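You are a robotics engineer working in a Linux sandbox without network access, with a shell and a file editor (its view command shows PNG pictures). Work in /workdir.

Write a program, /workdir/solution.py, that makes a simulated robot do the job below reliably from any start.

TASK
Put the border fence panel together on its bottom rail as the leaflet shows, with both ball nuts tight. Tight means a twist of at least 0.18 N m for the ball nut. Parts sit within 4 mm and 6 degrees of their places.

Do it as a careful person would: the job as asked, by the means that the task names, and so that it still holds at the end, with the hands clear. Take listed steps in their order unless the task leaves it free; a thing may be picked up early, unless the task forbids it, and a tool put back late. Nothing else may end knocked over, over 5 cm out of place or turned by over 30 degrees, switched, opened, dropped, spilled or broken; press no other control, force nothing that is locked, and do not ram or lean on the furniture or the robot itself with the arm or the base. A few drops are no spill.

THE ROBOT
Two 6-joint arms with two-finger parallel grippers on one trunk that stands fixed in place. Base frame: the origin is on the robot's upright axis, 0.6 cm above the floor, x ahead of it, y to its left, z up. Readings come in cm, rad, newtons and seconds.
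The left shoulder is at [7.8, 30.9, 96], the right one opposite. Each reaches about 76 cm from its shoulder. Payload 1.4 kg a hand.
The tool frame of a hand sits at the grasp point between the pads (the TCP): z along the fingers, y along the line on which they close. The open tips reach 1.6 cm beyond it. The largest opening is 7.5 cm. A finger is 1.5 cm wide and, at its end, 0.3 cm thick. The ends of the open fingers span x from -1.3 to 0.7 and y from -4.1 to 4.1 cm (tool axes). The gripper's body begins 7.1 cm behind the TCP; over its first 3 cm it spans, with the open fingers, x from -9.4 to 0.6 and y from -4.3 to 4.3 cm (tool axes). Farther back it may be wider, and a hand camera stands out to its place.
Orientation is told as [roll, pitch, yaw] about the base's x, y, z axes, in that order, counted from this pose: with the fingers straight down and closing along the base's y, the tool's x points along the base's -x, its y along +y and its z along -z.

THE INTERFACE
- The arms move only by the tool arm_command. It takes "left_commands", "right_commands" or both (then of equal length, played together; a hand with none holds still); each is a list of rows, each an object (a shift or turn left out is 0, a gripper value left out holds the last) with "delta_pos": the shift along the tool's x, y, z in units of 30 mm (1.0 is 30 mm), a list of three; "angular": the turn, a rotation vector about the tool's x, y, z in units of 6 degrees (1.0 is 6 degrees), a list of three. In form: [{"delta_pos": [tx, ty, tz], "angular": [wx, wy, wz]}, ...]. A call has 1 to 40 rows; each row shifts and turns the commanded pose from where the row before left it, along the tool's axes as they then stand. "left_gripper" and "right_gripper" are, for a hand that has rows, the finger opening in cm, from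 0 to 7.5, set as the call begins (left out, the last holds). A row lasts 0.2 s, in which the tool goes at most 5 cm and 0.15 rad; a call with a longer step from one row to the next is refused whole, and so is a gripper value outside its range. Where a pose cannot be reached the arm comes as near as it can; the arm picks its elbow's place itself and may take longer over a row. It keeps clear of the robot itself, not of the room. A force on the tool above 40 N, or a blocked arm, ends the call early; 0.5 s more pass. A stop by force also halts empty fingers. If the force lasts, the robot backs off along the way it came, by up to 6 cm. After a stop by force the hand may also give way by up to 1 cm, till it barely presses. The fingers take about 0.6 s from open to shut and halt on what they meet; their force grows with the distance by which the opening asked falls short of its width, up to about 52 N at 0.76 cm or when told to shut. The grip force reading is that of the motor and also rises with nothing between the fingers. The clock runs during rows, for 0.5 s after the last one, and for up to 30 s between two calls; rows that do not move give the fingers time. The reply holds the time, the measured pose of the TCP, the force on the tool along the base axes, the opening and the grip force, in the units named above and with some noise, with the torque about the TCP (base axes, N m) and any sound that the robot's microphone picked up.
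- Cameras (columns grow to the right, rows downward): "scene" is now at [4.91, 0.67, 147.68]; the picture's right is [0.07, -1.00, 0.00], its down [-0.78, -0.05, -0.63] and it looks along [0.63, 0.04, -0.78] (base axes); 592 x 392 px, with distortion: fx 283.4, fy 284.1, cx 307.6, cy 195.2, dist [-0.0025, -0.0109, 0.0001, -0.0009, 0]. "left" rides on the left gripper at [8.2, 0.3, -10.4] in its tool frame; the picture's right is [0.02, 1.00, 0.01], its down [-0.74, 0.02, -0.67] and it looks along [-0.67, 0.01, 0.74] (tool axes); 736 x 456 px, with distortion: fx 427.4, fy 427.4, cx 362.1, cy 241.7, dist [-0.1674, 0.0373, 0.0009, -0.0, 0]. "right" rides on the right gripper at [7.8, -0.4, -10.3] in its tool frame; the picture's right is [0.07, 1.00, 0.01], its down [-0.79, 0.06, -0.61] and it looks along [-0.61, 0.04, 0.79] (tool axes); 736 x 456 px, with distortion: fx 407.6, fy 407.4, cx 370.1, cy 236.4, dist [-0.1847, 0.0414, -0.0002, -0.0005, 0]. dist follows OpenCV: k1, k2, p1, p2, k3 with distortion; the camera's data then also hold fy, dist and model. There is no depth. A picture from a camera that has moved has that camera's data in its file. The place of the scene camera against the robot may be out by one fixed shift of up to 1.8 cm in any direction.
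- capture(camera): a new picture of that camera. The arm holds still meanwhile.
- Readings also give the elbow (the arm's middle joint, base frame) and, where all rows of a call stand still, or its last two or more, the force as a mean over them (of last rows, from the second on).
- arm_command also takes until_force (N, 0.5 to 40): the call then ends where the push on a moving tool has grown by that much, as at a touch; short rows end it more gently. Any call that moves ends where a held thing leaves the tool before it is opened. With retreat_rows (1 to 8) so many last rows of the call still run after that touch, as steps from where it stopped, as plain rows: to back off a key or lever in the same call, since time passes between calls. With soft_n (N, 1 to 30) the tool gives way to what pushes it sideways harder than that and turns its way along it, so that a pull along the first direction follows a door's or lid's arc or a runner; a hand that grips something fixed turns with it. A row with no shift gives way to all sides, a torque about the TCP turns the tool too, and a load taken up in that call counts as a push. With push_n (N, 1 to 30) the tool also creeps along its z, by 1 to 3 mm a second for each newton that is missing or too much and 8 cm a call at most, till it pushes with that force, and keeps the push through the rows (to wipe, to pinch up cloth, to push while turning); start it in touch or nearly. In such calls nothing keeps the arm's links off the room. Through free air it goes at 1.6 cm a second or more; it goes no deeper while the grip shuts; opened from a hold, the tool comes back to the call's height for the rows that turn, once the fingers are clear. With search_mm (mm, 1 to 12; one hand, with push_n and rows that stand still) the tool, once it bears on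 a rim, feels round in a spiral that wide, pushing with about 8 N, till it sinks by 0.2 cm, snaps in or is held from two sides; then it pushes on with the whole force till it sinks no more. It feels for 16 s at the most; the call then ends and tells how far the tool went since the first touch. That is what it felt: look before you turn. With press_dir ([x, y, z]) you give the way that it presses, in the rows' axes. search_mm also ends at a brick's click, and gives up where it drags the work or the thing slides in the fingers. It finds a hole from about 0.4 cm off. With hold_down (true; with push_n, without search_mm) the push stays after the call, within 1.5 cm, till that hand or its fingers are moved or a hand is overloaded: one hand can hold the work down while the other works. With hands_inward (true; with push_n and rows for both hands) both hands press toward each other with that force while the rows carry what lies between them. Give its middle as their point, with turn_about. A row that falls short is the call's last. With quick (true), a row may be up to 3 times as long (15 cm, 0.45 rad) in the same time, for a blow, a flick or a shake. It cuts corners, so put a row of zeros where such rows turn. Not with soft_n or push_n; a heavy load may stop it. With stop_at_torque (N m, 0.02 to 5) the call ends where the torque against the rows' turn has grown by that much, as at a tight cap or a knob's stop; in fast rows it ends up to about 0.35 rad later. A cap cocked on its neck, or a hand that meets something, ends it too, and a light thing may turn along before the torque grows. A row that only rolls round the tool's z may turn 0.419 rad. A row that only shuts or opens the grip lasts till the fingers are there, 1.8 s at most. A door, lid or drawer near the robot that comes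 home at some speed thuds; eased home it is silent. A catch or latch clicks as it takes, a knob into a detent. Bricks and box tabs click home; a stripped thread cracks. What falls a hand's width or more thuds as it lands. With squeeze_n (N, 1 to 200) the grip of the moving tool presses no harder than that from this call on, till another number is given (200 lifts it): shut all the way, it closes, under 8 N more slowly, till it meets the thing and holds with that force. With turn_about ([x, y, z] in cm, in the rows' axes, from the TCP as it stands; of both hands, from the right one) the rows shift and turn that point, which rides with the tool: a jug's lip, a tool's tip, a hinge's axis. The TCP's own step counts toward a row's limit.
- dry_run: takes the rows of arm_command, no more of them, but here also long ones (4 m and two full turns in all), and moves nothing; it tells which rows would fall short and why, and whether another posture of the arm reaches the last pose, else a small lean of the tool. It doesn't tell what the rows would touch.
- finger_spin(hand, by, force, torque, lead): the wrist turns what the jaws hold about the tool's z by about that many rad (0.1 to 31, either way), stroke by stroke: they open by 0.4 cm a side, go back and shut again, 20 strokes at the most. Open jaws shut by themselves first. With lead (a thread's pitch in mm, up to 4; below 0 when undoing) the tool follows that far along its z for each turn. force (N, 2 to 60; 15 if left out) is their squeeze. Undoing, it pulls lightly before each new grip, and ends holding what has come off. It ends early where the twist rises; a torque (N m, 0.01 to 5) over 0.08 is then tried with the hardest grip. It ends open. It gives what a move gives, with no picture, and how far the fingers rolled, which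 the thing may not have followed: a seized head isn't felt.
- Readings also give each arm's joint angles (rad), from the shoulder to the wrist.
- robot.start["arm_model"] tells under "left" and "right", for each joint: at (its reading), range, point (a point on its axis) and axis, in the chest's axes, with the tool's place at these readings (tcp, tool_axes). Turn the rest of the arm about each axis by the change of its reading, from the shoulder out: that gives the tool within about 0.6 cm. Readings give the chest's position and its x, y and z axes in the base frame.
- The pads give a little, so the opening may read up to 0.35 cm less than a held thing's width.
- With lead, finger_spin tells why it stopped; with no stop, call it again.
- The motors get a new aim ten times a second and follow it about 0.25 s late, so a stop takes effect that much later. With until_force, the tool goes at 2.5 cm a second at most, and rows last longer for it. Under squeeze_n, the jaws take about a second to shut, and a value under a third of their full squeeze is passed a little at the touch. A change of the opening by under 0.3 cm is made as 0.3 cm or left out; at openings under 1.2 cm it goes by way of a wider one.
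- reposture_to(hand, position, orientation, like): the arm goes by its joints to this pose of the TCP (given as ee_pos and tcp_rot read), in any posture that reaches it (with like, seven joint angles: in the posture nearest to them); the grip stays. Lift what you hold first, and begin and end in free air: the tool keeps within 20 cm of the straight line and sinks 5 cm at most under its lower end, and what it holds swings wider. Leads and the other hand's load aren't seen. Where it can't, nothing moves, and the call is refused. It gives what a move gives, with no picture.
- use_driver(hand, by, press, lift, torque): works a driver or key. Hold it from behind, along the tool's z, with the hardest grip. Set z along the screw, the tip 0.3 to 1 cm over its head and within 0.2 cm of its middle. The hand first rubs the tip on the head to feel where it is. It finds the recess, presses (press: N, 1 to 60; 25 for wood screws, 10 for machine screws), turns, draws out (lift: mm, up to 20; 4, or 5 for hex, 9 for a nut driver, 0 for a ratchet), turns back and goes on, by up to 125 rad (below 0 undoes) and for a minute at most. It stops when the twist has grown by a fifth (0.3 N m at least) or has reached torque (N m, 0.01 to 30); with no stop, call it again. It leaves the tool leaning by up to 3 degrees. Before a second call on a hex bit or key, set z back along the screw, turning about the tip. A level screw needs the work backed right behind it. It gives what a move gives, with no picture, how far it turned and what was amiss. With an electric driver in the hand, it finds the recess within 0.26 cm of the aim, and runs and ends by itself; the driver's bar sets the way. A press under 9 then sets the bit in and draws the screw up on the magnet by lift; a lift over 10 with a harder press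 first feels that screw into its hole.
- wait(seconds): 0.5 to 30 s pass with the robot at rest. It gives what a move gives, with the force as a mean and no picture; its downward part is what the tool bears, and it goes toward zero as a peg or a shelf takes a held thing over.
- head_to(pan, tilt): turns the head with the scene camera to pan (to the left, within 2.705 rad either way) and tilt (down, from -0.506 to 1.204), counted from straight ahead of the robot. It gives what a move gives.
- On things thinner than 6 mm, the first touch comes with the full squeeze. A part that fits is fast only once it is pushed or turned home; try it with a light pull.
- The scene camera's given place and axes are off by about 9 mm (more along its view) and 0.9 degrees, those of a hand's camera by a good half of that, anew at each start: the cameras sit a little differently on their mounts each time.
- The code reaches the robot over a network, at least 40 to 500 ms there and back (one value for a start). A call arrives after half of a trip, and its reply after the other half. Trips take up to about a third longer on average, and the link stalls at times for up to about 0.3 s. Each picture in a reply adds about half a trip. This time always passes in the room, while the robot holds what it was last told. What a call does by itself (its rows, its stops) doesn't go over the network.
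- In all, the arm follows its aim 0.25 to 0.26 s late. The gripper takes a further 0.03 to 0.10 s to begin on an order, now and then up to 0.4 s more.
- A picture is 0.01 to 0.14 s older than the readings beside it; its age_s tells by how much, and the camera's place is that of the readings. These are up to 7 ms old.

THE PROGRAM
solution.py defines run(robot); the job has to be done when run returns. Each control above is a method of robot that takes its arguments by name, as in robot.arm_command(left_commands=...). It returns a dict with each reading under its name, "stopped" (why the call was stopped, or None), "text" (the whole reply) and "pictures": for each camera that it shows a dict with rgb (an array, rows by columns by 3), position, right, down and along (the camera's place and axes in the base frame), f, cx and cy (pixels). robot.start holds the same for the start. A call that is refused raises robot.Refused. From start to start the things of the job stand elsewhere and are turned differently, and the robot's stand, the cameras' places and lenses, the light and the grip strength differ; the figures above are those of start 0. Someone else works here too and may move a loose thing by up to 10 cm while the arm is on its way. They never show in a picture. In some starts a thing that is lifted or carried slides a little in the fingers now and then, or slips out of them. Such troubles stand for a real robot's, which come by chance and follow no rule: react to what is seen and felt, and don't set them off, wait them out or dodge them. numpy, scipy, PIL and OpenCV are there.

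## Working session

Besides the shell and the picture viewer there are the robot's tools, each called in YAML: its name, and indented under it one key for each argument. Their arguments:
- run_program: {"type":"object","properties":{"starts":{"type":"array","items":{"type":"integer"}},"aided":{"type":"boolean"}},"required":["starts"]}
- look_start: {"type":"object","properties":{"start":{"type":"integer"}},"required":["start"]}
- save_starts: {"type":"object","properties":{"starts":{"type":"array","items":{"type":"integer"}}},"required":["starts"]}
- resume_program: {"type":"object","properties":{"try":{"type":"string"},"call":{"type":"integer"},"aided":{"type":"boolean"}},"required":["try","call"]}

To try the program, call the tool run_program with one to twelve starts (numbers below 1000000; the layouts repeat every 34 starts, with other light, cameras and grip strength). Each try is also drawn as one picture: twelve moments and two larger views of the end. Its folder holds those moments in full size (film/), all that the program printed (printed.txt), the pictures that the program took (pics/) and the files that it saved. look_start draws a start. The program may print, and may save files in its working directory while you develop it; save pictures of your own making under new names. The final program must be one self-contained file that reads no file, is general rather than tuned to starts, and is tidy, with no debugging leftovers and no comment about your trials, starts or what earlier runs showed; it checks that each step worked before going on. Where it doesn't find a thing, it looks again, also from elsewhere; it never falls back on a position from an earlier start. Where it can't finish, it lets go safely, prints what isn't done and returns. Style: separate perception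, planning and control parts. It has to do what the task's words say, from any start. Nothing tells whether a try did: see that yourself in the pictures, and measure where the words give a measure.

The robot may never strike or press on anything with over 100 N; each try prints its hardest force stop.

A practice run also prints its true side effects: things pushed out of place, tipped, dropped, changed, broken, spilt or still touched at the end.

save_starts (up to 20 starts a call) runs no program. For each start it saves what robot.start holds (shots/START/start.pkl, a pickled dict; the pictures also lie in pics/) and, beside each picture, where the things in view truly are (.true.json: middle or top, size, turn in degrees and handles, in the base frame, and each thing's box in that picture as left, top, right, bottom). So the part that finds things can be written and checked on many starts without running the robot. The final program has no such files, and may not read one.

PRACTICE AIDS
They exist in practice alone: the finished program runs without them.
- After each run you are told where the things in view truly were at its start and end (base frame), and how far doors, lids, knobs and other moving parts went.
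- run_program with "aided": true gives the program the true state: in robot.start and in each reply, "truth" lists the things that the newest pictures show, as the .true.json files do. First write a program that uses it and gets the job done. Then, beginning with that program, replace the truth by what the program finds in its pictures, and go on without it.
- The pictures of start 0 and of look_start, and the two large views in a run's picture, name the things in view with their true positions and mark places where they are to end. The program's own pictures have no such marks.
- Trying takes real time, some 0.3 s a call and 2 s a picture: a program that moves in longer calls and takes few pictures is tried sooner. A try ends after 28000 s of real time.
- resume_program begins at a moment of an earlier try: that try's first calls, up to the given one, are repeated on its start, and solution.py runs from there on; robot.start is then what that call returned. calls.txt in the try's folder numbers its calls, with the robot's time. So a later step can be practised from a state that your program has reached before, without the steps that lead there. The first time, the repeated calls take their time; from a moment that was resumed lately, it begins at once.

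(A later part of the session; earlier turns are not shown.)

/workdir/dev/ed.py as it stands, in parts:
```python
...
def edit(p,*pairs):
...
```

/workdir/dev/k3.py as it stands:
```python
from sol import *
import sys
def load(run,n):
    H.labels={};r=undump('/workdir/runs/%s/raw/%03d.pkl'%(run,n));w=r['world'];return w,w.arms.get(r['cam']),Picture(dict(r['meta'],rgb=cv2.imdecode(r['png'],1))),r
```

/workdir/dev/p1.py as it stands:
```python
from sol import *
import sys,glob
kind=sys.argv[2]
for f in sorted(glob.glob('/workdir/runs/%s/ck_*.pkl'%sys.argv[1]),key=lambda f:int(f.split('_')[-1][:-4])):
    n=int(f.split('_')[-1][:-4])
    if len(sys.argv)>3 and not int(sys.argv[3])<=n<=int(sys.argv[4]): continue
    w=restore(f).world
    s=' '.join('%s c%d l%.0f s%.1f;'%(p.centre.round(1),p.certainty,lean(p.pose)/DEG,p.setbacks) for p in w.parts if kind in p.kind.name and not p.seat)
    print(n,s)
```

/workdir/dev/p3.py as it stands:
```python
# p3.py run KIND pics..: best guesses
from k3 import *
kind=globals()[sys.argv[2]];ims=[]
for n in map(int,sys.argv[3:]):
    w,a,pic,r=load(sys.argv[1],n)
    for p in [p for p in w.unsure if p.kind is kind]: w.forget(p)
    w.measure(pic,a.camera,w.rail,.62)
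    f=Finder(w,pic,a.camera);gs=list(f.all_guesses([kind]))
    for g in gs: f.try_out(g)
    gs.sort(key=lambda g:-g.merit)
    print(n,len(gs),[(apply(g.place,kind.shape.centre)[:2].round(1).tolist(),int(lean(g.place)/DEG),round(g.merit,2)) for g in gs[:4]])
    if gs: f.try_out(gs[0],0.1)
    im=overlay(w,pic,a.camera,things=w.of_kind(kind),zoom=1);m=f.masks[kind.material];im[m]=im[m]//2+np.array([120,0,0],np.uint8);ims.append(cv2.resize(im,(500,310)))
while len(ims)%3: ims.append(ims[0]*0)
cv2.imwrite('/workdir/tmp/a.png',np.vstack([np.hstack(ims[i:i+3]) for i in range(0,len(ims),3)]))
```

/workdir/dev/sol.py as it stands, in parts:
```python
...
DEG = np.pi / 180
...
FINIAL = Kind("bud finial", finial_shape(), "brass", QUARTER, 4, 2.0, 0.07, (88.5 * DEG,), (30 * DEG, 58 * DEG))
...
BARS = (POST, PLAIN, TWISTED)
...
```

View /workdir/tmp/a.png

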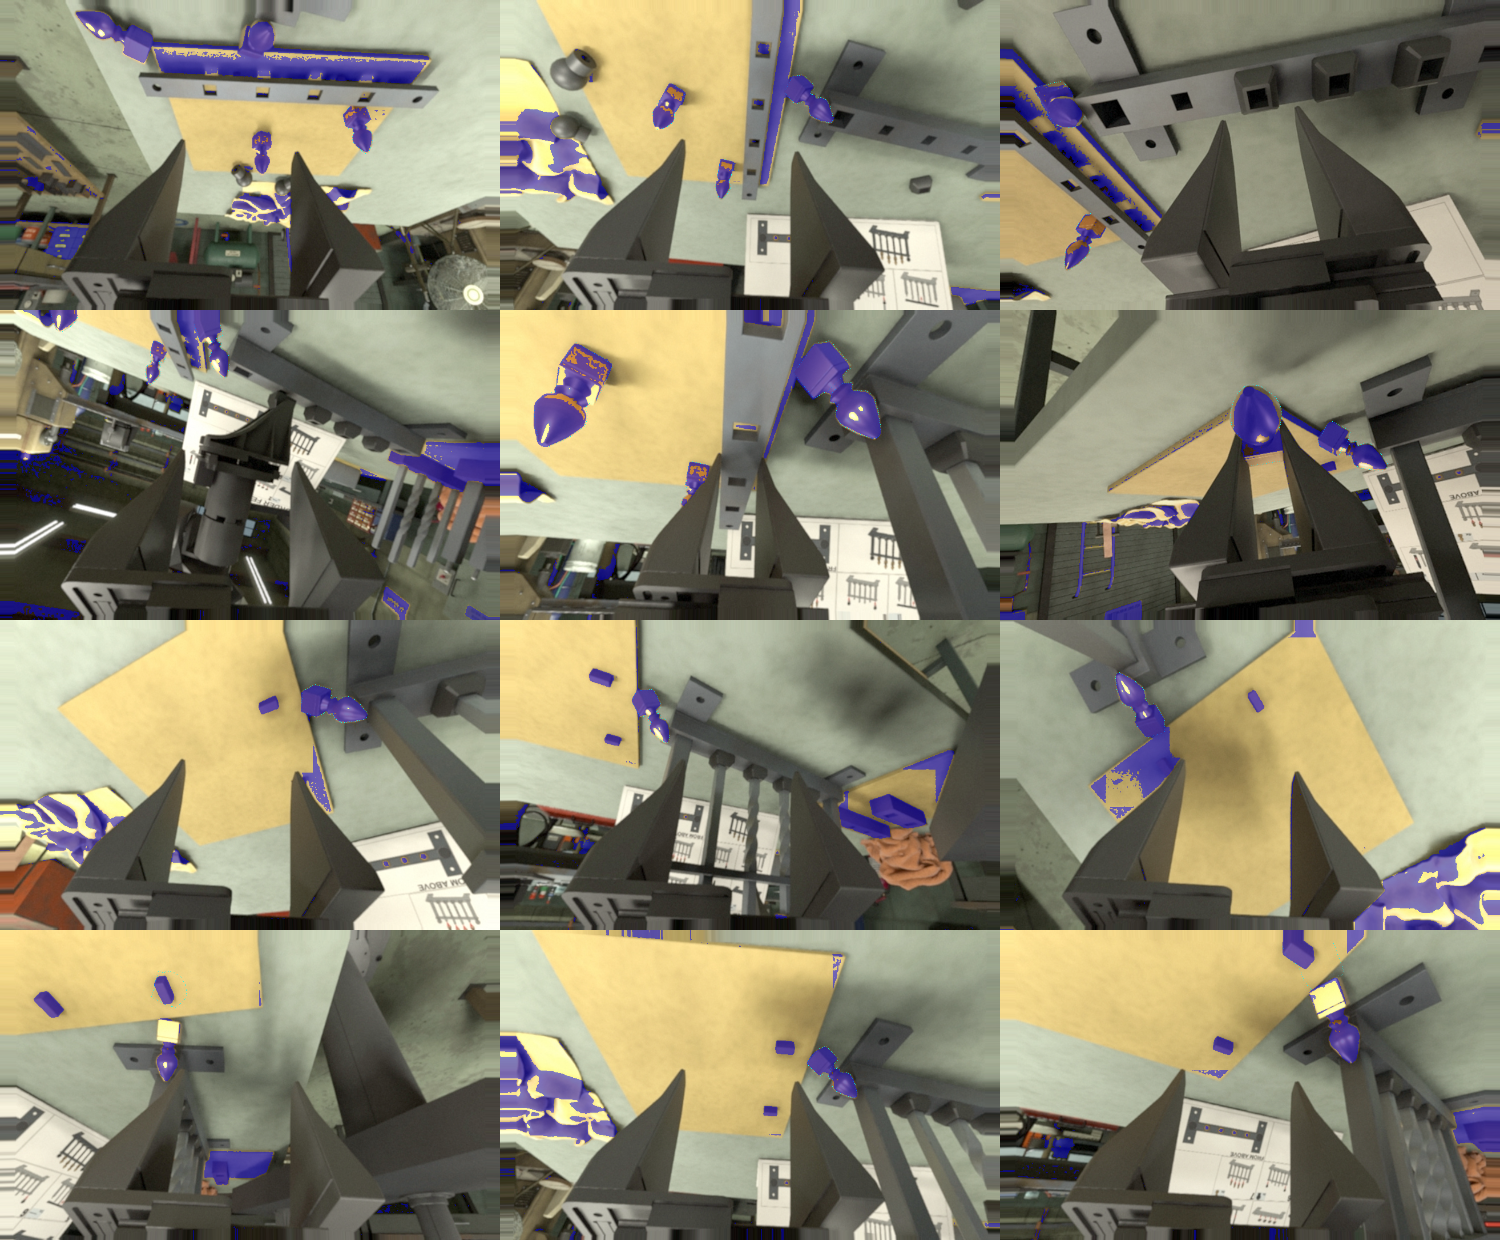

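```bash
cd /workdir/dev && export OMP_NUM_THREADS=1; python3 - <<'E'
from ed import edit
edit('10','(30 * DEG, 58 * DEG))','(30 * DEG, 47 * DEG, 66 * DEG))')
edit('40','''                oddness = 2 * is_fallen + (kind in BARS and guess.holder is world.table) + (guess.holder is world.rail)
''','''                oddness = is_fallen * (1 if kind is FINIAL and self.is_close else 2)
                oddness += (kind in BARS and guess.holder is world.table) + (guess.holder is world.rail)
''')
E
python3 build.py; python3 p3.py 052_start56 FINIAL 37 52 57 102 193 199 202 210 223 | sed 's/np.float64//g' | cut -c1-150; grep -n "class Fit" -A32 src/20_outline.py
```

```text
37 50 [([46.5, -3.2], 47, (0.73)), ([46.4, -3.5], 29, (0.72)), ([46.4, -3.2], 47, (0.72)), ([47.0, -2.9], 66, (0.7))]
52 44 [([46.7, -3.8], 29, (0.64)), ([47.1, -3.2], 47, (0.62)), ([46.7, -3.5], 47, (0.59)), ([48.0, -4.4], 66, (0.48))]
57 50 [([47.0, -2.9], 47, (0.7)), ([46.2, -2.8], 29, (0.67)), ([46.5, -3.2], 29, (0.63)), ([46.7, -3.2], 47, (0.61))]
102 45 [([46.4, -3.2], 47, (0.74)), ([46.4, -3.5], 29, (0.73)), ([46.8, -2.9], 47, (0.72)), ([46.8, -3.1], 29, (0.47))]
193 50 [([46.4, -3.5], 47, (0.75)), ([46.5, -3.5], 47, (0.68)), ([52.2, 0.2], 66, (0.56)), ([56.5, 2.8], 88, (0.53))]
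199 50 [([46.4, -3.5], 47, (0.66)), ([47.0, -3.2], 66, (0.63)), ([46.4, -3.8], 29, (0.62)), ([46.7, -3.3], 66, (0.62))]
202 38 [([46.7, -3.2], 47, (0.77)), ([46.5, -3.5], 47, (0.76)), ([46.4, -2.9], 66, (0.75)), ([46.4, -3.8], 29, (0.73))]
210 49 [([46.1, -3.5], 66, (0.66)), ([46.7, -3.2], 29, (0.63)), ([46.4, -3.5], 47, (0.63)), ([46.2, -3.5], 66, (0.61))]
223 39 [([46.7, -3.2], 47, (0.72)), ([46.4, -3.8], 29, (0.64)), ([46.5, -3.8], 29, (0.59)), ([47.0, -2.7], 66, (0.55))]
114:class Fit:
115-    """A fitted outline: evidence on [twist, log size] in information form, and its quality."""
116-    change: np.ndarray
117-    information: np.ndarray
118-    pull: np.ndarray
119-    support: float
120-    surprise: float
121-    shown: float
122-    length: float
123-    rows: np.ndarray = None
124-    floor: np.ndarray = None
125-
126-    @property
127-    def merit(self):
128-        return self.support - 0.004 * self.surprise
129-
130-    @property
131-    def evidence(self):
132-        """Among poses of one thing, this does not favour those that hide much of its outline."""
133-        return (self.merit - 0.5) * self.length
134-
135-
136-class OutlineFitter:
137-    """Finds a shape in a picture near a predicted pose, within that pose's covariance."""
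138-
139-    def __init__(self, picture, shape, frame, size, covariance, screen):
140-        self.picture, self.shape, self.frame, self.size, self.screen = picture, shape, frame, size, screen
141-        spread, axes = np.linalg.eigh(covariance)
142-        self.root = axes * np.sqrt(np.maximum(spread, 1e-14))
143-        self.spacing, self.shown = 4.0, 0.0
144-
145-    def placed(self, change):
146-        return self.frame @ from_twist(change), self.size * np.exp(change[6])
```

```bash
cd /workdir/dev && export OMP_NUM_THREADS=1; python3 p2.py 052_start57 19 -40.5 76.3 24; python3 p1.py 052_start57 nut 430 800 | cut -c1-200; awk '$1>="[731" ' ../runs/052_start57/log.txt | tail -42 | cut -c1-220
```

```text
16
434 [ 19.6 -40.4  76.3] c2 l79 s0.0; [ 13.2 -53.   76. ] c2 l58 s0.0;
446 [ 19.6 -40.4  76.4] c2 l79 s0.0; [ 13.2 -52.8  79.5] c2 l58 s0.0;
521 [ 19.6 -40.3  76.4] c2 l79 s0.0;
662 [ 19.6 -40.3  76.4] c2 l79 s0.0;
679 [ 18.8 -40.7  76.4] c2 l79 s1.2;
683 [ 18.8 -40.6  76.3] c2 l77 s2.5;
693 [ 18.8 -40.7  76.4] c2 l77 s3.8;
705 [ 18.8 -40.7  76.3] c2 l79 s5.0;
716 [ 18.8 -40.7  76.3] c2 l79 s6.2;
731 [ 19.1 -40.7  78.5] c2 l80 s6.5;
735 [ 19.1 -40.7  78.5] c2 l80 s7.8;
746 [ 55.4 -55.9  75.5] c2 l79 s8.0;
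752 [ 55.4 -55.9  75.5] c2 l79 s8.0;
758 [ 55.4 -55.9  75.5] c2 l79 s8.0;
764 [ 55.4 -55.9  75.5] c2 l79 s8.0;
[76 242] pic 26 left d0.03/0.21 sh:0.97/3
[78 245]    settle 2 0.63 [0.16 0.18 0.23] -> [ 0.02 -0.12 -0.02] F [ 1.   1.8 -1.6]
[80 249]    settle 1 0.59 [ 0.14  0.06 -0.01] -> [ 0.01 -0.05 -0.  ] F [-0.5 -1.2  1.5]
[85 255] pic 27 left d0.00/0.20 sh:0.89/1
[85 255] CHECKPOINT  real 454s
[85 255] MOVE picket shoe left [38.66 55.87 78.14] cost 0.0 hold [ 0.52 -0.01  1.85] tilt 28 open 4.0 -8.4
[90 271] pic 28 left d0.04/0.16 bo:0.99/1 sh:0.96/7 ba:0.89/6 pu:1.00/0 pl:0.95/4
[95 278]    settle 5 1.10 [-0.03 -0.31 -0.61] -> [-0.01  0.04  0.11] F [ 2.8 -3.2 -2. ]
[99 282] PUT picket shoe (-8.4, np.float64(0.23)) true [-8.32 -0.01  4.38] yaw 0 tilt 0 | believed [-8.36 -0.01  4.51] yaw -0.1 lean 0.7
[99 282] pic 29 left d0.05/0.26 bo:0.99/2 sh:1.00/5 ba:0.90/15 pu:0.98/1 tw:0.98/9 pl:0.98/3
[99 282] CHECKPOINT  real 485s
[731 1563] pic 155 right d0.03/0.10 bo:1.00/1 nu:0.97/4 fi:0.80/2
[731 1563] CHECKPOINT  real 2516s
[731 1563] MOVE ball nut right [ 19.06 -40.72  78.49] cost 1.9 hold [-0.77 -0.02  2.83] tilt 105 open 4.4 [ 30.12 -49.43  75.97]
[732 1571] !! arm_command None right hand out of reach, approached as far as the arm can: row 1 (row 1: the arm would meet the robot's body; short by 0.6 cm and 0.07 rad)
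[734 1578] !! arm_command None right hand out of reach, approached as far as the arm can: row 1 (row 1: the arm would meet the robot's body; short by 0.6 cm and 0.07 rad)
[734 1578] SETBACK the right arm was stopped on its way
[735 1579] !! arm_command None right hand out of reach, approached as far as the arm can: row 1 (row 1: the arm would meet the robot's body; short by 1.1 cm and 0.017 rad)
[735 1579] CHECKPOINT  real 2537s
[735 1579] MOVE ball nut right [ 19.06 -40.72  78.49] cost 7.9 hold [-0.77 -0.02  2.83] tilt 105 open 4.4 [ 55.22 -53.81  75.03]
[738 1586] pic 156 right d0.00/0.17 nu:0.98/2
[740 1591]    settle 1 0.59 [-0.04  0.02 -0.26] -> [ 0.01 -0.01  0.14] F [-0.2 -0.4 -0.5]
[746 1598] PUT ball nut None true [-13.96  -0.04  20.1 ] yaw 24 tilt 0 | believed [35.5  26.85  1.5 ] yaw -24.7 lean 78.9
[746 1598] pic 157 right d0.04/0.17 nu:0.99/6 fi:0.91/3
[746 1598] CHECKPOINT  real 2558s
[747 1598] pic 158 scene  !bo:0.97/9 !ba:0.79/4 !bo:0.77/8 !fi:0.71/0 !fi:0.84/0 !fi:0.84/1
[749 1605] pic 159 scene  !bo:0.94/8 !ba:0.80/3 !bo:0.89/2 !fi:0.96/1 !fi:0.72/0 !fi:0.82/0 !nu:0.81/2 !fi:0.94/1
[752 1612] pic 160 right d0.05/0.16 nu:0.91/2
[752 1612] CHECKPOINT  real 2571s
[753 1612] pic 161 scene  !bo:0.93/6 !ba:0.78/2 !bo:0.84/1 !fi:0.94/1 !fi:0.72/0 !fi:0.83/0
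[755 1619] pic 162 scene  !bo:0.94/7 !ba:0.78/2 !bo:0.85/2 !fi:0.96/1 !fi:0.73/0 !fi:0.82/0 !nu:0.83/2 !fi:0.94/1
[758 1626] pic 163 right d0.05/0.15 nu:0.96/5 fi:0.87/9 fi:0.76/6
[758 1626] CHECKPOINT  real 2582s
[759 1626] pic 164 scene  !bo:0.95/8 !ba:0.88/8 !bo:0.79/2 !fi:0.72/0 !fi:0.79/0 !nu:0.57/0 !fi:0.93/1
[761 1632] pic 165 scene  !bo:0.92/6 !ba:0.80/2 !bo:0.87/2 !fi:0.97/1 !fi:0.72/0 !fi:0.83/0 !nu:0.80/2 !fi:0.95/1
[764 1639] pic 166 right d0.06/0.16 nu:0.93/3
[764 1639] CHECKPOINT  real 2593s
[764 1639] CHECKPOINT end real 2593s
```

View /workdir/tmp/a.png

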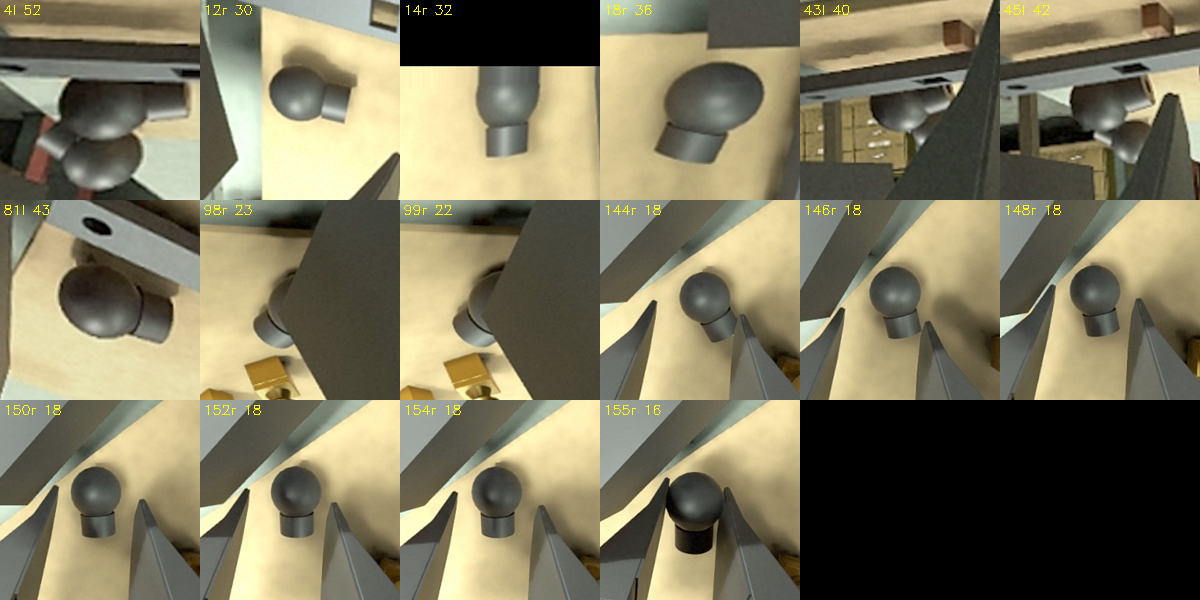

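```bash
cd /workdir/dev && cat src/50_plan.py | sed -n 1,100p; grep -n "ROBOT_BODY\b.*=" -A6 src/10_model.py; grep -h "robot's body" ../runs/052_*/log.txt | wc -l; for d in ../runs/04[4-8]_* ../runs/052_*; do n=$(grep -c "robot's body" $d/log.txt 2>/dev/null); [ "${n:-0}" -gt 0 ] && echo -n "$(basename $d):$n "; done; echo; grep "robot's body" ../runs/052_start57/log.txt | sed 's/arm_command None right hand out of reach, approached as far as the arm can://; s/the arm would meet the robot.s body/BODY/' | cut -c1-120 | head -40; cat n5.py | head -40
```

```text
# =============================================================================
# Planning: room to move, and paths through it
# =============================================================================

JOINT_LEVERS = np.array([55, 50, 40, 25, 22, 12])
TRAVEL_MARGIN = 2.4


def cargo_spheres(kind, size, in_tool):
    """Rows of x, y, z and radius that cover a part which has this pose in the tool."""
    spheres = []
    for low, high in kind.shape.boxes * size:
        half = (high - low) / 2
        radius = 0.95 * norm(np.sort(half)[:2])
        reach = np.eye(3)[half.argmax()] * max(half.max() - 0.7 * radius, 0)
        for share in np.linspace(-1, 1, int(1.5 * norm(reach) / radius) + 2):
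            spheres.append((*apply(in_tool, (low + high) / 2 + share * reach), radius))
    return np.array(spheres)


class Room:
    """What one arm has to keep clear of, now or when some more seats are filled.
    Each box has a factor on the margin that it needs. Till all pickets have been seen, their whole row is shunned."""

    def __init__(self, world, arm, without=(), partner=True, filled=()):
        self.arm = arm
        boxes = [(np.eye(4), (-50, -150, 0), (200, 150, world.bench), 0.35)]
        boxes += [(np.eye(4), low, high, 1.5) for low, high in ROBOT_BODY.boxes]
        small_parts = [part for part in world.of_kind(*SMALL_KINDS) if part.certainty]
        boxes += [(world.table.pose, *box, 0.5) for box in world.cloth_boxes(small_parts)]
        for seat in filled:
            boxes += [(world.on_rail(seat.x, seat.z), *box, 1.0) for box in seat.kind.shape.boxes * world.size]
        if arm and not world.has_seen_pickets:
            boxes += [(rack.pose, (-11, RACK_DEPTH - 4, 0), (11, RACK_DEPTH + 4, 22), 1.0) for rack in world.of_kind(RACK)]
        for part in world.parts:
            if part not in without and part.parent is not arm:
                for low, high in part.shape.boxes * part.size:
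                    is_support = part.kind is BOTTOM_RAIL or (part.kind in (RACK, BOARD) and low[2] == 0)
                    boxes.append((part.pose, low, high, 0.35 if is_support else 1.0))
        frames, lows, highs, cares = (np.array(column, np.float32) for column in zip(*boxes))
        to_local = inverse(frames @ shift(*(lows + highs).T / 2)).astype(np.float32)
        self.to_local, self.halves, self.cares = to_local[:, :3], (highs - lows)[..., None] / 2, cares[:, None]
        self.is_flat = (highs - lows)[:, :2].min(axis=1) > 12
        self.balls = np.array([(6, 30 * side, 94, 6.0) for side in SIDES.values()])
        if partner:
            self.add_arm(world.other(arm))

    def add_arm(self, arm, lowered=0):
        self.balls = np.r_[self.balls, np.column_stack(arm.spheres(arm.joints, arm.opening)) - (0, 0, lowered, 0)]

    def box_distances(self, points):
        """Rows: boxes. Columns: points."""
        local = self.to_local @ np.vstack([points.T, np.ones(len(points))]).astype(np.float32)
        outside = np.maximum(np.abs(local, out=local) - self.halves, 0, out=local)
        return np.sqrt(np.einsum("bin,bin->bn", outside, outside))

    def gaps(self, points, radii, least_care=0.0):
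        """The clearance of each sphere, divided by the factor of what is nearest."""
        to_boxes = (self.box_distances(points) - radii) / np.maximum(self.cares, least_care)
        to_balls = (cdist(points, self.balls[:, :3]) - self.balls[:, 3]).min(axis=1) - radii
        return np.minimum(to_boxes.min(axis=0), to_balls / 2)

    def ease(self, joints, opening, cargo=None, travelling=False):
        """For each row of joint angles, the clearance as a share of the margin that is wanted."""
        if len(joints) > 60:
            return np.concatenate([self.ease(some, opening, cargo, travelling) for some in np.array_split(joints, 2)])
        centres, radii = self.arm.spheres(joints, opening, cargo)
        first = len(LINK_SPHERES)
        gaps = self.gaps(centres.reshape(-1, 3), np.tile(radii, len(joints)), 0.8 * travelling).reshape(len(joints), -1)
        own = (norm(centres[:, first:, None] - centres[:, None, :4]) - radii[:4]).min(axis=2) - radii[first:]
        gaps[:, first:] = np.minimum(gaps[:, first:], own)
        if travelling:
            return np.minimum(gaps[:, 2:].min(axis=1) / TRAVEL_MARGIN, 0.3 + self.leeway(joints, opening) / 2)
        wanted = np.minimum(0.4 + 0.08 * norm(centres[0] - self.arm.links(joints[0])[6, :3, 3]) - 0.04 * opening, 2.0)
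        return np.minimum((gaps / wanted)[:, 2:].min(axis=1), 0.25 + self.leeway(joints, opening) / 2)

    def leeway(self, joints, opening):
        """How much nearer to its plate the robot lets the hand come, which it judges by its own readings."""
        spheres, (low, high) = guard_spheres(opening, self.arm.camera.local), ROBOT_BODY.boxes[0]
        centres = (self.arm.nominal_foot @ forward(joints)[:, None] @ shift(*spheres[:, :3].T))[..., :3, 3]
        return (norm(np.maximum(low - centres, centres - high).clip(min=0)) - spheres[:, 3]).min(axis=1)


class PathFinder:
    """Bidirectional random trees in joint space. Long parts are carried nearly level."""

    def __init__(self, world, arm, goal, demand=1.0):
        self.arm, self.room, self.demand = arm, Room(world, arm), demand
        self.ends = np.array([arm.joints, goal])
        self.cargo = self.upright = None
        if arm.load:
            in_tool = arm.load.local
            self.cargo = cargo_spheres(arm.load.kind, world.size, in_tool)
            if arm.load.kind in (*BARS, TOP_RAIL):
                self.upright = in_tool[:3, 2]
                self.most_lean = self.leans(self.ends).max() + 0.4
        self.end_ease = self.room.ease(self.ends, arm.opening, self.cargo, True)
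        self.least_room = min(0.03, self.arm.joint_room(self.ends).min() - 0.001)
469:ROBOT_BODY = Shape().solid([(70, 17, 42), (90, 17, 42)], x=-3).solid([(90, 9.5, 12), (140, 9.5, 12)], x=-2.5).finish()
470-
471-# Link number, then x, y, z and radius in that link's axes.
472-LINK_SPHERES = np.array(
473-    [(1, 0, 0, z, 4.2) for z in (7, 14, 21, 27)] + [(2, x, 0, 6, 3.8) for x in (2, 8, 13.5, 19, 24.5)]
474-    + [(3, 3.0, 0, 4.5, 4.0), (3, 7.4, 0, 5.2, 3.6), (3, 7.4, 0, 7.5, 3.6)])
29
046_start13:1 048_start23:17 048_start30:2 048_start33:2 052_start57:29 
[668 1445] !!  row 3 (row 3: BODY; short by 0.4 cm and 0.017 rad)
[676 1455] !!  row 1 (row 1: BODY; short by 0.8 cm and 0.017 rad)
[677 1456] !!  row 1 (row 1: BODY; short by 0.6 cm and 0.035 rad)
[679 1459] !!  row 1 (row 1: BODY; short by 0.7 cm and 0.017 rad)
[687 1484] !!  row 1 (row 1: BODY; short by 0.8 cm and 0.0 rad)
[688 1485] !!  row 1 (row 1: BODY; short by 1.0 cm and 0.017 rad)
[689 1486] !!  row 1 (row 1: BODY; short by 1.0 cm and 0.017 rad)
[690 1488] !!  row 1 (row 1: BODY; short by 1.2 cm and 0.035 rad)
[691 1489] !!  row 1 (row 1: BODY; short by 1.3 cm and 0.035 rad)
[692 1490] !!  row 1 (row 1: BODY; short by 1.4 cm and 0.035 rad)
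[699 1505] !!  row 6 (row 6: BODY; short by 0.6 cm and 0.0 rad)
[700 1506] !!  row 1 (row 1: BODY; short by 1.0 cm and 0.017 rad)
[701 1508] !!  row 1 (row 1: BODY; short by 0.8 cm and 0.017 rad)
[702 1509] !!  row 1 (row 1: BODY; short by 1.2 cm and 0.017 rad)
[703 1510] !!  row 1 (row 1: BODY; short by 1.2 cm and 0.035 rad)
[704 1511] !!  row 1 (row 1: BODY; short by 1.2 cm and 0.035 rad)
[710 1527] !!  row 2 (row 2: BODY; short by 0.5 cm and 0.017 rad)
[711 1528] !!  row 1 (row 1: BODY; short by 1.0 cm and 0.017 rad)
[712 1530] !!  row 1 (row 1: BODY; short by 0.9 cm and 0.017 rad)
[713 1531] !!  row 1 (row 1: BODY; short by 1.3 cm and 0.035 rad)
[714 1532] !!  row 1 (row 1: BODY; short by 1.3 cm and 0.035 rad)
[715 1533] !!  row 1 (row 1: BODY; short by 1.3 cm and 0.035 rad)
[721 1551] !!  row 6 (row 6: BODY; short by 0.4 cm and 0.0 rad)
[722 1552] !!  row 1 (row 1: BODY; short by 0.8 cm and 0.017 rad)
[726 1558] !!  row 1 (row 1: BODY; short by 0.5 cm and 0.017 rad)
[729 1562] !!  row 5 (row 5: BODY; short by 0.3 cm and 0.0 rad)
[732 1571] !!  row 1 (row 1: BODY; short by 0.6 cm and 0.07 rad)
[734 1578] !!  row 1 (row 1: BODY; short by 0.6 cm and 0.07 rad)
[735 1579] !!  row 1 (row 1: BODY; short by 1.1 cm and 0.017 rad)
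from sol import *
import glob,re,sys
data=[]
for d in sorted(glob.glob('/workdir/runs/0[234]*')):
    if not os.path.exists(d+'/log.txt') or not os.path.exists(d+'/joints.txt'): continue
    calls=[int(l[1:].split()[0]) for l in open(d+'/log.txt') if "robot's body" in l]
    try: w=undump(sorted(glob.glob(d+'/raw/*'))[-1])['world'];cams={n:a.camera.local for n,a in w.arms.items()}
    except Exception as e: continue
    for l in open(d+'/joints.txt'):
        l=l.split()
        try: q=np.array(l[5:11],float);op=float(l[4]);T=shift(6,30*SIDES[l[2]],96)@forward(q)
        except Exception: continue
        if T[0,3]>42 or T[2,3]>100: continue
        sp,(low,high)=guard_spheres(op,cams[l[2]]),ROBOT_BODY.boxes[0];ce=apply(T,sp[:,:3]);g=norm(np.maximum(low-ce,ce-high).clip(min=0))-sp[:,3]
        if g.min()<3 or int(l[0]) in calls: data.append((d[14:],int(l[0]),l[2],op,q,T,cams[l[2]],int(l[0]) in calls,g,ce[g.argmin()]))
pickle.dump(data,open('/workdir/tmp/guard.pkl','wb'))
last=None
for d in data:
    if (d[7] or d[8].min()<1.3) and (last is None or last[0]!=d[0] or last[7]!=d[7] or norm(last[4]-d[4])>.15):
        print(d[0],d[1],'REF' if d[7] else 'ok ',d[3],d[8].argmin(),d[9].round(1),d[8].round(1));last=d
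```

```bash
cd /workdir/dev && export OMP_NUM_THREADS=1; sed -n 460,468p src/10_model.py; sed -i 's#0\[234\]\*#0[2345]*#' n5.py; python3 n5.py | cut -c1-150 | tail -60; sed -n 1,209p src/60_driver.py
```

```text
def guard_spheres(opening, camera):
    """Rows of x, y, z and radius, in tool axes, that the robot itself keeps off its body."""
    carriages = [(x, side * max(opening / 2 + 0.7, 2), -7.1, 4.6) for x in (-3.2, -0.8) for side in (1, -1)]
    body = [(-8, 3, -7.1, 3.6), (-8, -3, -7.1, 3.6), (-4.4, 0, -18, 5.2)]
    return np.array(carriages + body + [(*camera[:3, 3] - 1.6 * camera[:3, 2], 3.7)])


# The plate on which the arms stand, and the mast of the head.
046_start13 148 REF 3.85 3 [20.2 37.6 88.3] [ 7.3  2.9  6.1  1.6 11.2  6.1  8.2  4.1]
046_start13 150 ok  3.85 3 [19.1 37.6 87.3] [ 6.2  1.9  4.8  0.5 10.3  5.5  6.9  2.9]
046_start13 152 ok  3.85 3 [19.  37.4 82.9] [ 6.   1.8  4.6  0.4 10.1  5.3  4.2  2.7]
046_start13 159 ok  2.86 3 [19.1 37.6 86.4] [5.3 1.9 3.9 0.5 9.9 5.  5.8 2.4]
046_start13 682 ok  4.16 7 [ 18.2 -24.1  91.1] [ 9.   6.7  7.   4.7 13.9 11.5 12.8  0.7]
046_start13 924 ok  3.67 7 [ 18.6 -22.8  89.7] [ 8.7  4.2  7.7  3.2 12.3  7.   8.8  0.9]
046_start13 929 ok  2.08 7 [ 18.9 -23.9  84.1] [ 8.7  5.1  7.7  4.1 12.6  7.3  5.8  1.2]
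046_start13 931 ok  2.08 7 [ 18.8 -23.8  87.4] [ 8.6  5.1  7.6  4.1 12.6  7.3  7.6  1.1]
046_start53 89 ok  4.55 2 [17.8 46.2 87.5] [ 2.6  7.3  1.1  6.4  7.6 11.1  9.   6.1]
046_start53 92 ok  4.55 2 [17.9 45.4 83.1] [ 2.   6.9  0.6  6.1  6.9 10.5  6.8  4.9]
046_start53 902 ok  3.3 7 [18.5 13.8 88.1] [13.4 11.1 11.5  9.2 18.6 15.7 11.8  0.8]
046_start55 140 ok  4.4 7 [18.8  7.3 88.5] [12.4  9.7 10.3  7.6 17.7 14.9 12.6  1.1]
047_start39 63 ok  4.41 7 [19.  26.8 88.3] [13.  13.9 10.8 11.7 18.5 19.4 12.9  1.3]
047_start48 112 ok  4.28 3 [19.7 41.3 86.8] [ 7.   2.3  6.   1.1 10.5  5.6  5.7  6.9]
047_start51 256 ok  7.49 7 [18.8 -2.3 86.8] [ 4.  10.   2.   8.7  9.8 13.3  7.9  1.1]
047_start51 569 ok  4.64 7 [ 18.8 -12.   87.7] [11.4  7.2  9.9  5.7 15.5 11.4  9.2  1.1]
047_start51 901 ok  3.46 3 [19.7 28.6 88.4] [6.2 1.4 5.9 1.1 8.4 2.5 7.3 3.9]
047_start51 904 ok  3.46 3 [19.7 27.9 83. ] [6.2 1.4 5.9 1.1 8.4 2.5 3.8 3.9]
047_start69 109 ok  4.49 0 [19.9 39.9 88.4] [1.3 7.1 1.6 7.4 2.1 8.  7.3 4.8]
047_start69 112 ok  4.49 0 [19.8 40.7 84.2] [1.2 7.  1.5 7.3 2.4 8.1 4.4 4.6]
047_start69 550 ok  4.94 7 [18.8 -4.  87.1] [10.2 13.5  8.4 11.6 15.  18.1 10.4  1.1]
047_start71 673 ok  4.61 7 [18.4 -7.7 85.7] [11.8 12.7  9.9 10.7 16.9 17.6  9.3  0.7]
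048_start22 160 ok  4.54 7 [18.9 29.6 87.4] [10.1  5.6  8.5  4.  14.2  9.7  8.8  1.2]
048_start22 164 ok  2.86 7 [18.6 29.6 90.8] [ 9.1  5.9  7.5  4.3 13.9  9.4  9.7  1. ]
048_start22 408 ok  3.81 7 [18.9 12.8 88. ] [12.5  8.7 11.   7.2 16.9 12.5 10.5  1.2]
048_start22 488 ok  4.38 7 [18.9  7.4 88.1] [14.5 11.8 12.5  9.8 19.5 16.8 12.3  1.2]
048_start23 427 ok  5.0 3 [ 14.  -47.6  87.4] [ 7.   2.5  6.1  1.  10.5  6.8  5.3  4.8]
048_start23 430 ok  5.0 3 [ 15.  -47.   86.4] [6.8 1.7 6.2 0.5 9.6 5.7 4.7 5.8]
048_start23 543 ok  4.3 7 [ 18.5 -38.3  91.6] [ 7.   3.8  5.7  1.9 11.3  8.9 10.2  1.1]
048_start23 555 REF 4.3 3 [ 18.4 -45.7  84.3] [ 6.6  3.   5.5  1.2 10.6  7.8  9.6  2.3]
048_start23 566 REF 5.0 7 [ 18.3 -39.4  91.4] [ 7.   3.4  5.8  1.5 11.   8.5 10.1  0.8]
048_start23 591 ok  4.32 7 [ 18.8 -39.2  91.5] [ 6.8  3.4  5.6  1.6 10.8  8.2 10.5  1.3]
048_start26 768 ok  3.6 7 [ 14.9 -46.2  91.3] [ 8.9 10.2  6.6  8.2 14.3 15.7 10.8  0.8]
048_start26 771 ok  3.6 7 [ 15.7 -46.   85.9] [ 9.7 10.9  7.4  8.9 15.1 16.4  8.6  0.6]
048_start26 774 ok  1.99 7 [ 15.7 -45.9  89.5] [ 9.8 10.7  7.5  8.6 15.1 16.4 10.3  0.5]
048_start30 82 ok  3.54 3 [19.2 32.1 88.3] [5.9 1.1 5.5 0.6 8.3 2.4 7.1 2.5]
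048_start30 85 ok  3.54 3 [19.5 31.6 83.9] [6.2 1.3 5.7 0.9 8.6 2.7 4.2 2.7]
048_start30 89 ok  2.64 3 [19.8 31.7 87.3] [5.6 1.6 5.1 1.2 8.5 2.6 6.5 2.5]
048_start30 181 REF 4.4 7 [18.7  9.6 85.5] [11.1 12.1  9.2 10.2 16.1 17.1  8.8  1. ]
048_start32 433 ok  4.27 7 [ 19.  -36.7  86.1] [14.2 14.1 12.2 12.1 19.2 19.2 11.1  1.3]
048_start32 478 ok  4.91 1 [ 16.2 -47.4  87.2] [ 7.4  1.2  8.   2.3  8.4  2.4  6.4 12.3]
048_start32 482 ok  4.91 1 [ 17.  -46.9  82.7] [ 7.   1.1  7.8  2.6  7.5  1.5  3.1 12.1]
048_start32 486 ok  3.21 5 [ 12.3 -46.9  85. ] [ 6.   1.7  6.9  3.1  7.3  1.3  4.8 12.6]
048_start33 127 REF 4.51 7 [18.7 43.  81.1] [11.8  9.6 10.1  7.9 16.2 14.   5.4  1.1]
048_start33 140 ok  4.51 7 [18.6 36.6 83.2] [11.7  8.7  9.9  7.  16.2 13.2  7.   0.9]
052_start56 525 ok  4.4 7 [18.7 10.4 82.7] [13.   9.2 11.5  7.8 17.  13.1  7.8  1. ]
052_start57 667 ok  4.39 7 [ 18.2 -38.8  92.7] [ 6.9  3.6  5.7  1.7 11.   8.5 10.2  1.3]
052_start57 668 REF 4.39 7 [ 18.1 -38.7  92.6] [ 6.8  3.4  5.6  1.5 10.9  8.4 10.   1.2]
052_start57 669 ok  4.42 7 [ 18.1 -38.8  92.5] [ 6.8  3.4  5.6  1.5 10.9  8.3 10.1  1.1]
052_start57 676 REF 3.22 7 [ 17.6 -38.8  91.5] [ 5.6  3.3  4.3  1.4 10.2  8.2  9.7  0.2]
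052_start57 678 ok  4.3 7 [ 17.5 -38.8  91.6] [ 5.8  3.1  4.6  1.1 10.1  8.2  9.7  0.2]
052_start57 679 REF 4.3 7 [ 17.5 -38.8  91.6] [ 5.8  3.1  4.5  1.1 10.1  8.2  9.7  0.2]
052_start57 687 REF 4.3 3 [ 18.9 -46.7  86.6] [ 7.1  4.1  5.9  2.2 11.2  9.  11.5  4.1]
052_start57 710 REF 4.3 3 [ 20.3 -45.1  87.2] [ 7.5  4.3  6.4  2.4 11.6  9.3 11.7  4.2]
052_start57 721 REF 4.3 3 [ 19.3 -44.7  85. ] [ 6.6  3.3  5.5  1.4 10.8  8.4  9.7  1.4]
052_start57 723 ok  4.3 7 [ 18.1 -37.1  91.9] [ 6.4  3.1  5.3  1.2 10.6  8.1  9.4  0.8]
052_start57 726 REF 4.3 7 [ 17.9 -36.9  91.6] [ 6.4  3.   5.2  1.1 10.6  8.1  9.2  0.5]
052_start57 727 ok  3.17 7 [ 17.9 -37.   91.6] [ 5.9  3.2  4.7  1.3 10.5  8.1  9.2  0.5]
052_start57 729 REF 3.17 3 [ 19.7 -44.1  85.8] [ 6.1  3.3  4.9  1.5 10.7  8.2  9.7  1.8]
052_start60 569 ok  4.28 7 [ 18.9 -11.2  83.9] [ 6.  10.3  4.8  9.1  9.3 13.9  6.4  1.2]


# =============================================================================
# Control: moving the arms
# =============================================================================

ROW_SHIFT, ROW_TURN, MOST_ROWS = 3.0, 6 * DEG, 40
FRICTION = np.array([0.005, 0.0045, 0.003, 0.005, 0.0075, 0.007])
FRICTION_UNDER_LOAD = np.array([0, 0.001, 0.0014, 0.003, 0.003, 0])
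SMALLEST_STEP = np.array([0.0025, 0.004, 0.005, 0.006, 0.007, 0.006])
STEP_NOISE = np.array([0.0012, 0.002, 0.0025, 0.0025, 0.0022, 0.0022])
TRAIL_NOISE = np.array([0.002, 0.004, 0.006, 0.004, 0.003, 0.003])
COMPLIANCE = 1 / np.array([80, 80, 80, 10, 10, 10])
JOINT_SETS = np.array(list(itertools.product((0, 1), repeat=6)))[1:]


class Setback(Exception):
    """A step did not work out; it may be tried again."""


def row_lengths(way):
    """The steps between joint angles, as shares of what one row can do."""
    rows = inverse(forward(way[:-1])) @ forward(way[1:])
    return np.maximum(norm(rows[:, :3, 3]) / 4, Rotation.from_matrix(rows[:, :3, :3]).magnitude() / 0.15)


class Trail:
    """Learns how far each joint rests behind its command, by friction and by a load. What is left
    over shows that the robot's commanded pose has drifted from the one reckoned here."""

    def __init__(self, arm):
        self.arm = arm
        self.gains = np.ones((6, 2))
        self.covariance = np.tile(np.diag(np.square([0.4, 0.3, 0.004])), (6, 1, 1))
        self.ways = np.zeros(6)

    def terms(self, joints, ways):
        borne, load = np.zeros(6), self.arm.load
        if load:
            links = link_frames(joints)
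            centre = apply(links[6] @ load.local, load.shape.centre)
            borne = joint_twists(links, shift(*centre))[2] * 0.0981 * load.kind.mass * load.world.size ** 3
        friction = FRICTION + FRICTION_UNDER_LOAD * np.abs(gravity_torques(joints) - borne)
        return np.c_[ways * friction, borne * COMPLIANCE]

    def lead(self, joints, ways):
        return (self.terms(joints, ways) * self.gains).sum(axis=1)

    def learn(self, moved):
        arm = self.arm
        terms = np.c_[self.terms(arm.joints, self.ways), np.ones(6)] * moved[:, None]
        cross = np.einsum("jab,jb->ja", self.covariance, terms)
        variance = (cross * terms).sum(axis=1) + TRAIL_NOISE ** 2
        miss = (arm.command - arm.joints - self.lead(arm.joints, self.ways)) / np.sqrt(variance)
        change = cross * (miss.clip(-3, 3) / np.sqrt(variance))[:, None]
        self.gains, arm.command = (self.gains + change[:, :2]).clip(0.3, 3.0), arm.command - change[:, 2]
        self.covariance -= cross[:, :, None] * cross[:, None] / variance[:, None, None]
        self.covariance += np.diag(np.square([0.03, 0.02, 0]))

    def admit_drift(self, spread):
        self.covariance[:, 2, 2] += spread ** 2


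class Driver:
    """Turns wished poses into rows for the robot, and keeps the arms' readings fresh."""

    def __init__(self, robot, world):
        self.robot, self.world = robot, world
        self.trails = {arm: Trail(arm) for arm in world.arms.values()}
        self.is_still = True

    def call(self, name, **arguments):
        try:
            reply = getattr(self.robot, name)(**arguments)
        except self.robot.Refused as refusal:
            raise Setback(f"{name} was refused: {refusal}") from refusal
        for arm in self.world.arms.values():
            arm.read(reply)
        return reply

    def play(self, arm, commands, opening=None, **options):
        """Plays joint commands, one to a row as far as a row goes. Tells whether all were carried out."""
        way = np.vstack([arm.command, commands])
        commands = [command for start, stop, length in zip(way, way[1:], row_lengths(way))
                    for command in np.linspace(start, stop, int(length / 0.97) + 2)[1:]]
        for first in range(0, len(commands), MOST_ROWS):
            some = commands[first:first + MOST_ROWS]
            tools = forward(np.vstack([arm.command, some]))
            steps = [to_twist(step) for step in inverse(tools[:-1]) @ tools[1:]]
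            options[f"{arm.name}_commands"] = [
                {"delta_pos": (step[:3] / ROW_SHIFT).tolist(), "angular": (step[3:] / ROW_TURN).tolist()}
                for step in steps]
            if opening is not None:
                options[f"{arm.name}_gripper"] = float(np.clip(opening, 0, FULL_OPENING))
            reply = self.call("arm_command", **options)
            self.is_still, arm.command = np.abs(some[-1] - arm.command).max() < 0.06, np.array(some[-1])
            self.trails[arm].admit_drift(0.0003 * np.sqrt(len(some)) + 0.001 * (opening is not None))
            if reply["stopped"] or "out of reach" in reply["text"]:
                arm.command = arm.joints
                self.trails[arm].admit_drift(0.01)
                return False
        return True

    def follow(self, arm, way, opening=None, free=True, strain=0.0, **options):
        """Leads the joints along a way, with commands that run ahead by what they trail and by the strain."""
        trail, at, commands = self.trails[arm], arm.joints, []
        turned_at = at
        for joints in way:
            moves = np.abs(joints - at) > 0.3 * SMALLEST_STEP
            ways = np.where(moves, np.sign(joints - at), trail.ways)
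            turned_at = np.where(ways != trail.ways, at, turned_at)
            trail.ways, at = ways, np.where(moves, joints, at)
            commands.append(joints + trail.lead(joints, ways))
        done = self.play(arm, np.add(commands, strain), opening, **options)
        if done and free:
            trail.learn((arm.joints - turned_at) * trail.ways > 0.003)
        return done

    def travel(self, arm, goal, opening=None):
        """Goes to the joint angles by a free path."""
        path = plan_path(self.world, arm, goal) if np.isfinite(goal).all() else None
        if path is None:
            raise Setback(f"the {arm.name} arm finds no way")
        way = []
        for start, stop in zip(path, path[1:]):
            for count in itertools.count(2):
                steps = np.minimum(np.minimum(np.arange(count) + 1, np.arange(count)[::-1] + 0.4) / 2.5, 1)
                leg = start + np.r_[0, np.cumsum(steps)][:, None] / steps.sum() * (stop - start)
                if row_lengths(leg).max() < 0.85:
                    break
            way += list(leg[1:])
        if not self.follow(arm, way, opening):
            raise Setback(f"the {arm.name} arm was stopped on its way")

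    def glide(self, arm, tool, step=0.7, **options):
        """Goes straight to a tool pose."""
        twist = to_twist(inverse(arm.pose) @ tool)
        count = int(max(norm(twist[:3]) / step, norm(twist[3:]) / 0.06)) + 2
        way = arm.solve(np.array([between(arm.pose, tool, share) for share in np.linspace(0, 1, count + 1)]))
        if arm.joint_room(way).min() < -0.02:
            raise Setback(f"the {arm.name} arm cannot reach that far")
        way += (arm.joints - way[0]) * np.linspace(1, 0, count + 1)[:, None]
        return self.follow(arm, way[1:], **options)

    def settle(self, arm, tool, point, tolerances, tries=8, free=True):
        """Nudges the joints till the tool has the pose, judged in world axes at a point riding on it.

        A joint that sticks moves only by jumps, so each nudge uses the set of
        joints that is likely to leave the least error.
        """
        trail, riding = self.trails[arm], apply(inverse(arm.pose), point)
        boost = np.zeros(6)
        if norm(apply(tool, riding) - point) > 0.8 or norm(to_twist(inverse(arm.pose) @ tool)[3:]) > 0.08:
            self.glide(arm, tool, free=free)
        for attempt in range(tries + 1):
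            now = arm.pose
            miss = np.r_[apply(tool, riding) - apply(now, riding), to_twist(tool @ inverse(now))[3:]] / tolerances
            if norm(miss) < 1 + 0.07 * attempt or attempt == tries:
                return norm(miss)
            twists = joint_twists(arm.links(arm.joints), shift(*apply(now, riding))) / np.array(tolerances)[:, None]
            chosen = twists * JOINT_SETS[:, None]
            steps = np.linalg.pinv(chosen) @ miss * JOINT_SETS
            steps = np.sign(steps) * np.clip(np.abs(steps), SMALLEST_STEP, 0.03)
            step = steps[np.argmin(norm(miss - steps @ twists.T) ** 2 + ((chosen * STEP_NOISE) ** 2).sum(axis=(1, 2)))]
            boost *= np.sign(step) == trail.ways
            trail.ways, before = np.where(step != 0, np.sign(step), trail.ways), arm.joints
            resting = np.clip(arm.command - before, trail.lead(before, -0.8), trail.lead(before, 0.8))
            command = before + np.where(step != 0, step + trail.lead(before, trail.ways) + boost * trail.ways, resting)
            self.play(arm, [(arm.command + command) / 2, command] if norm(step) > 0.02 else [command])
            moved = (arm.joints - before) * np.sign(step) > 0.0015
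            boost = np.where(moved, 0, np.minimum(boost + 0.4 * np.abs(step), 0.015))
            if free:
                trail.learn(moved)

    def press(self, arm, tools, point, forces):
        """Goes through the tool poses in its reach, while a point riding on the tool pushes with these forces (N)."""
        riding, way = apply(inverse(arm.pose), point), arm.solve(tools)
        reached = arm.joint_room(way) > -0.02
        if reached.mean() < 0.6:
            raise Setback(f"the {arm.name} arm cannot reach that far")
        way, tools, forces = way[reached], tools[reached], np.broadcast_to(forces, (len(way), 3))[reached]
        levers = np.array([joint_twists(arm.links(joints), shift(*apply(tool, riding)))[:3] / 100
                           for joints, tool in zip(way, tools)])
        torques = (levers * forces[..., None]).sum(axis=1)
        self.follow(arm, way, free=False, strain=torques * COMPLIANCE)

    def relax(self, arm):
        """Stops pushing and bearing: the hand gives way to what it holds."""
        for _ in range(3):
            friction = self.trails[arm].lead(arm.joints, 1) - self.trails[arm].lead(arm.joints, 0)
            if (np.abs(arm.command - arm.joints) < 0.008 + friction).all():
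                break
            self.play(arm, [(arm.command + arm.joints) / 2, arm.joints])

    def rest(self, arm):
        """After a long move the joints creep on for a moment."""
        if not self.is_still:
            self.play(arm, [arm.command])

    def grip(self, arm, opening, **options):
        """Sets the fingers and waits till they are at rest."""
        self.play(arm, [arm.command], opening, **options)
        for _ in range(3):
            before = arm.opening
            if opening and abs(before - opening) < 0.3:
                break
            self.play(arm, [arm.command])
            if abs(arm.opening - before) < 0.03:
                break
```

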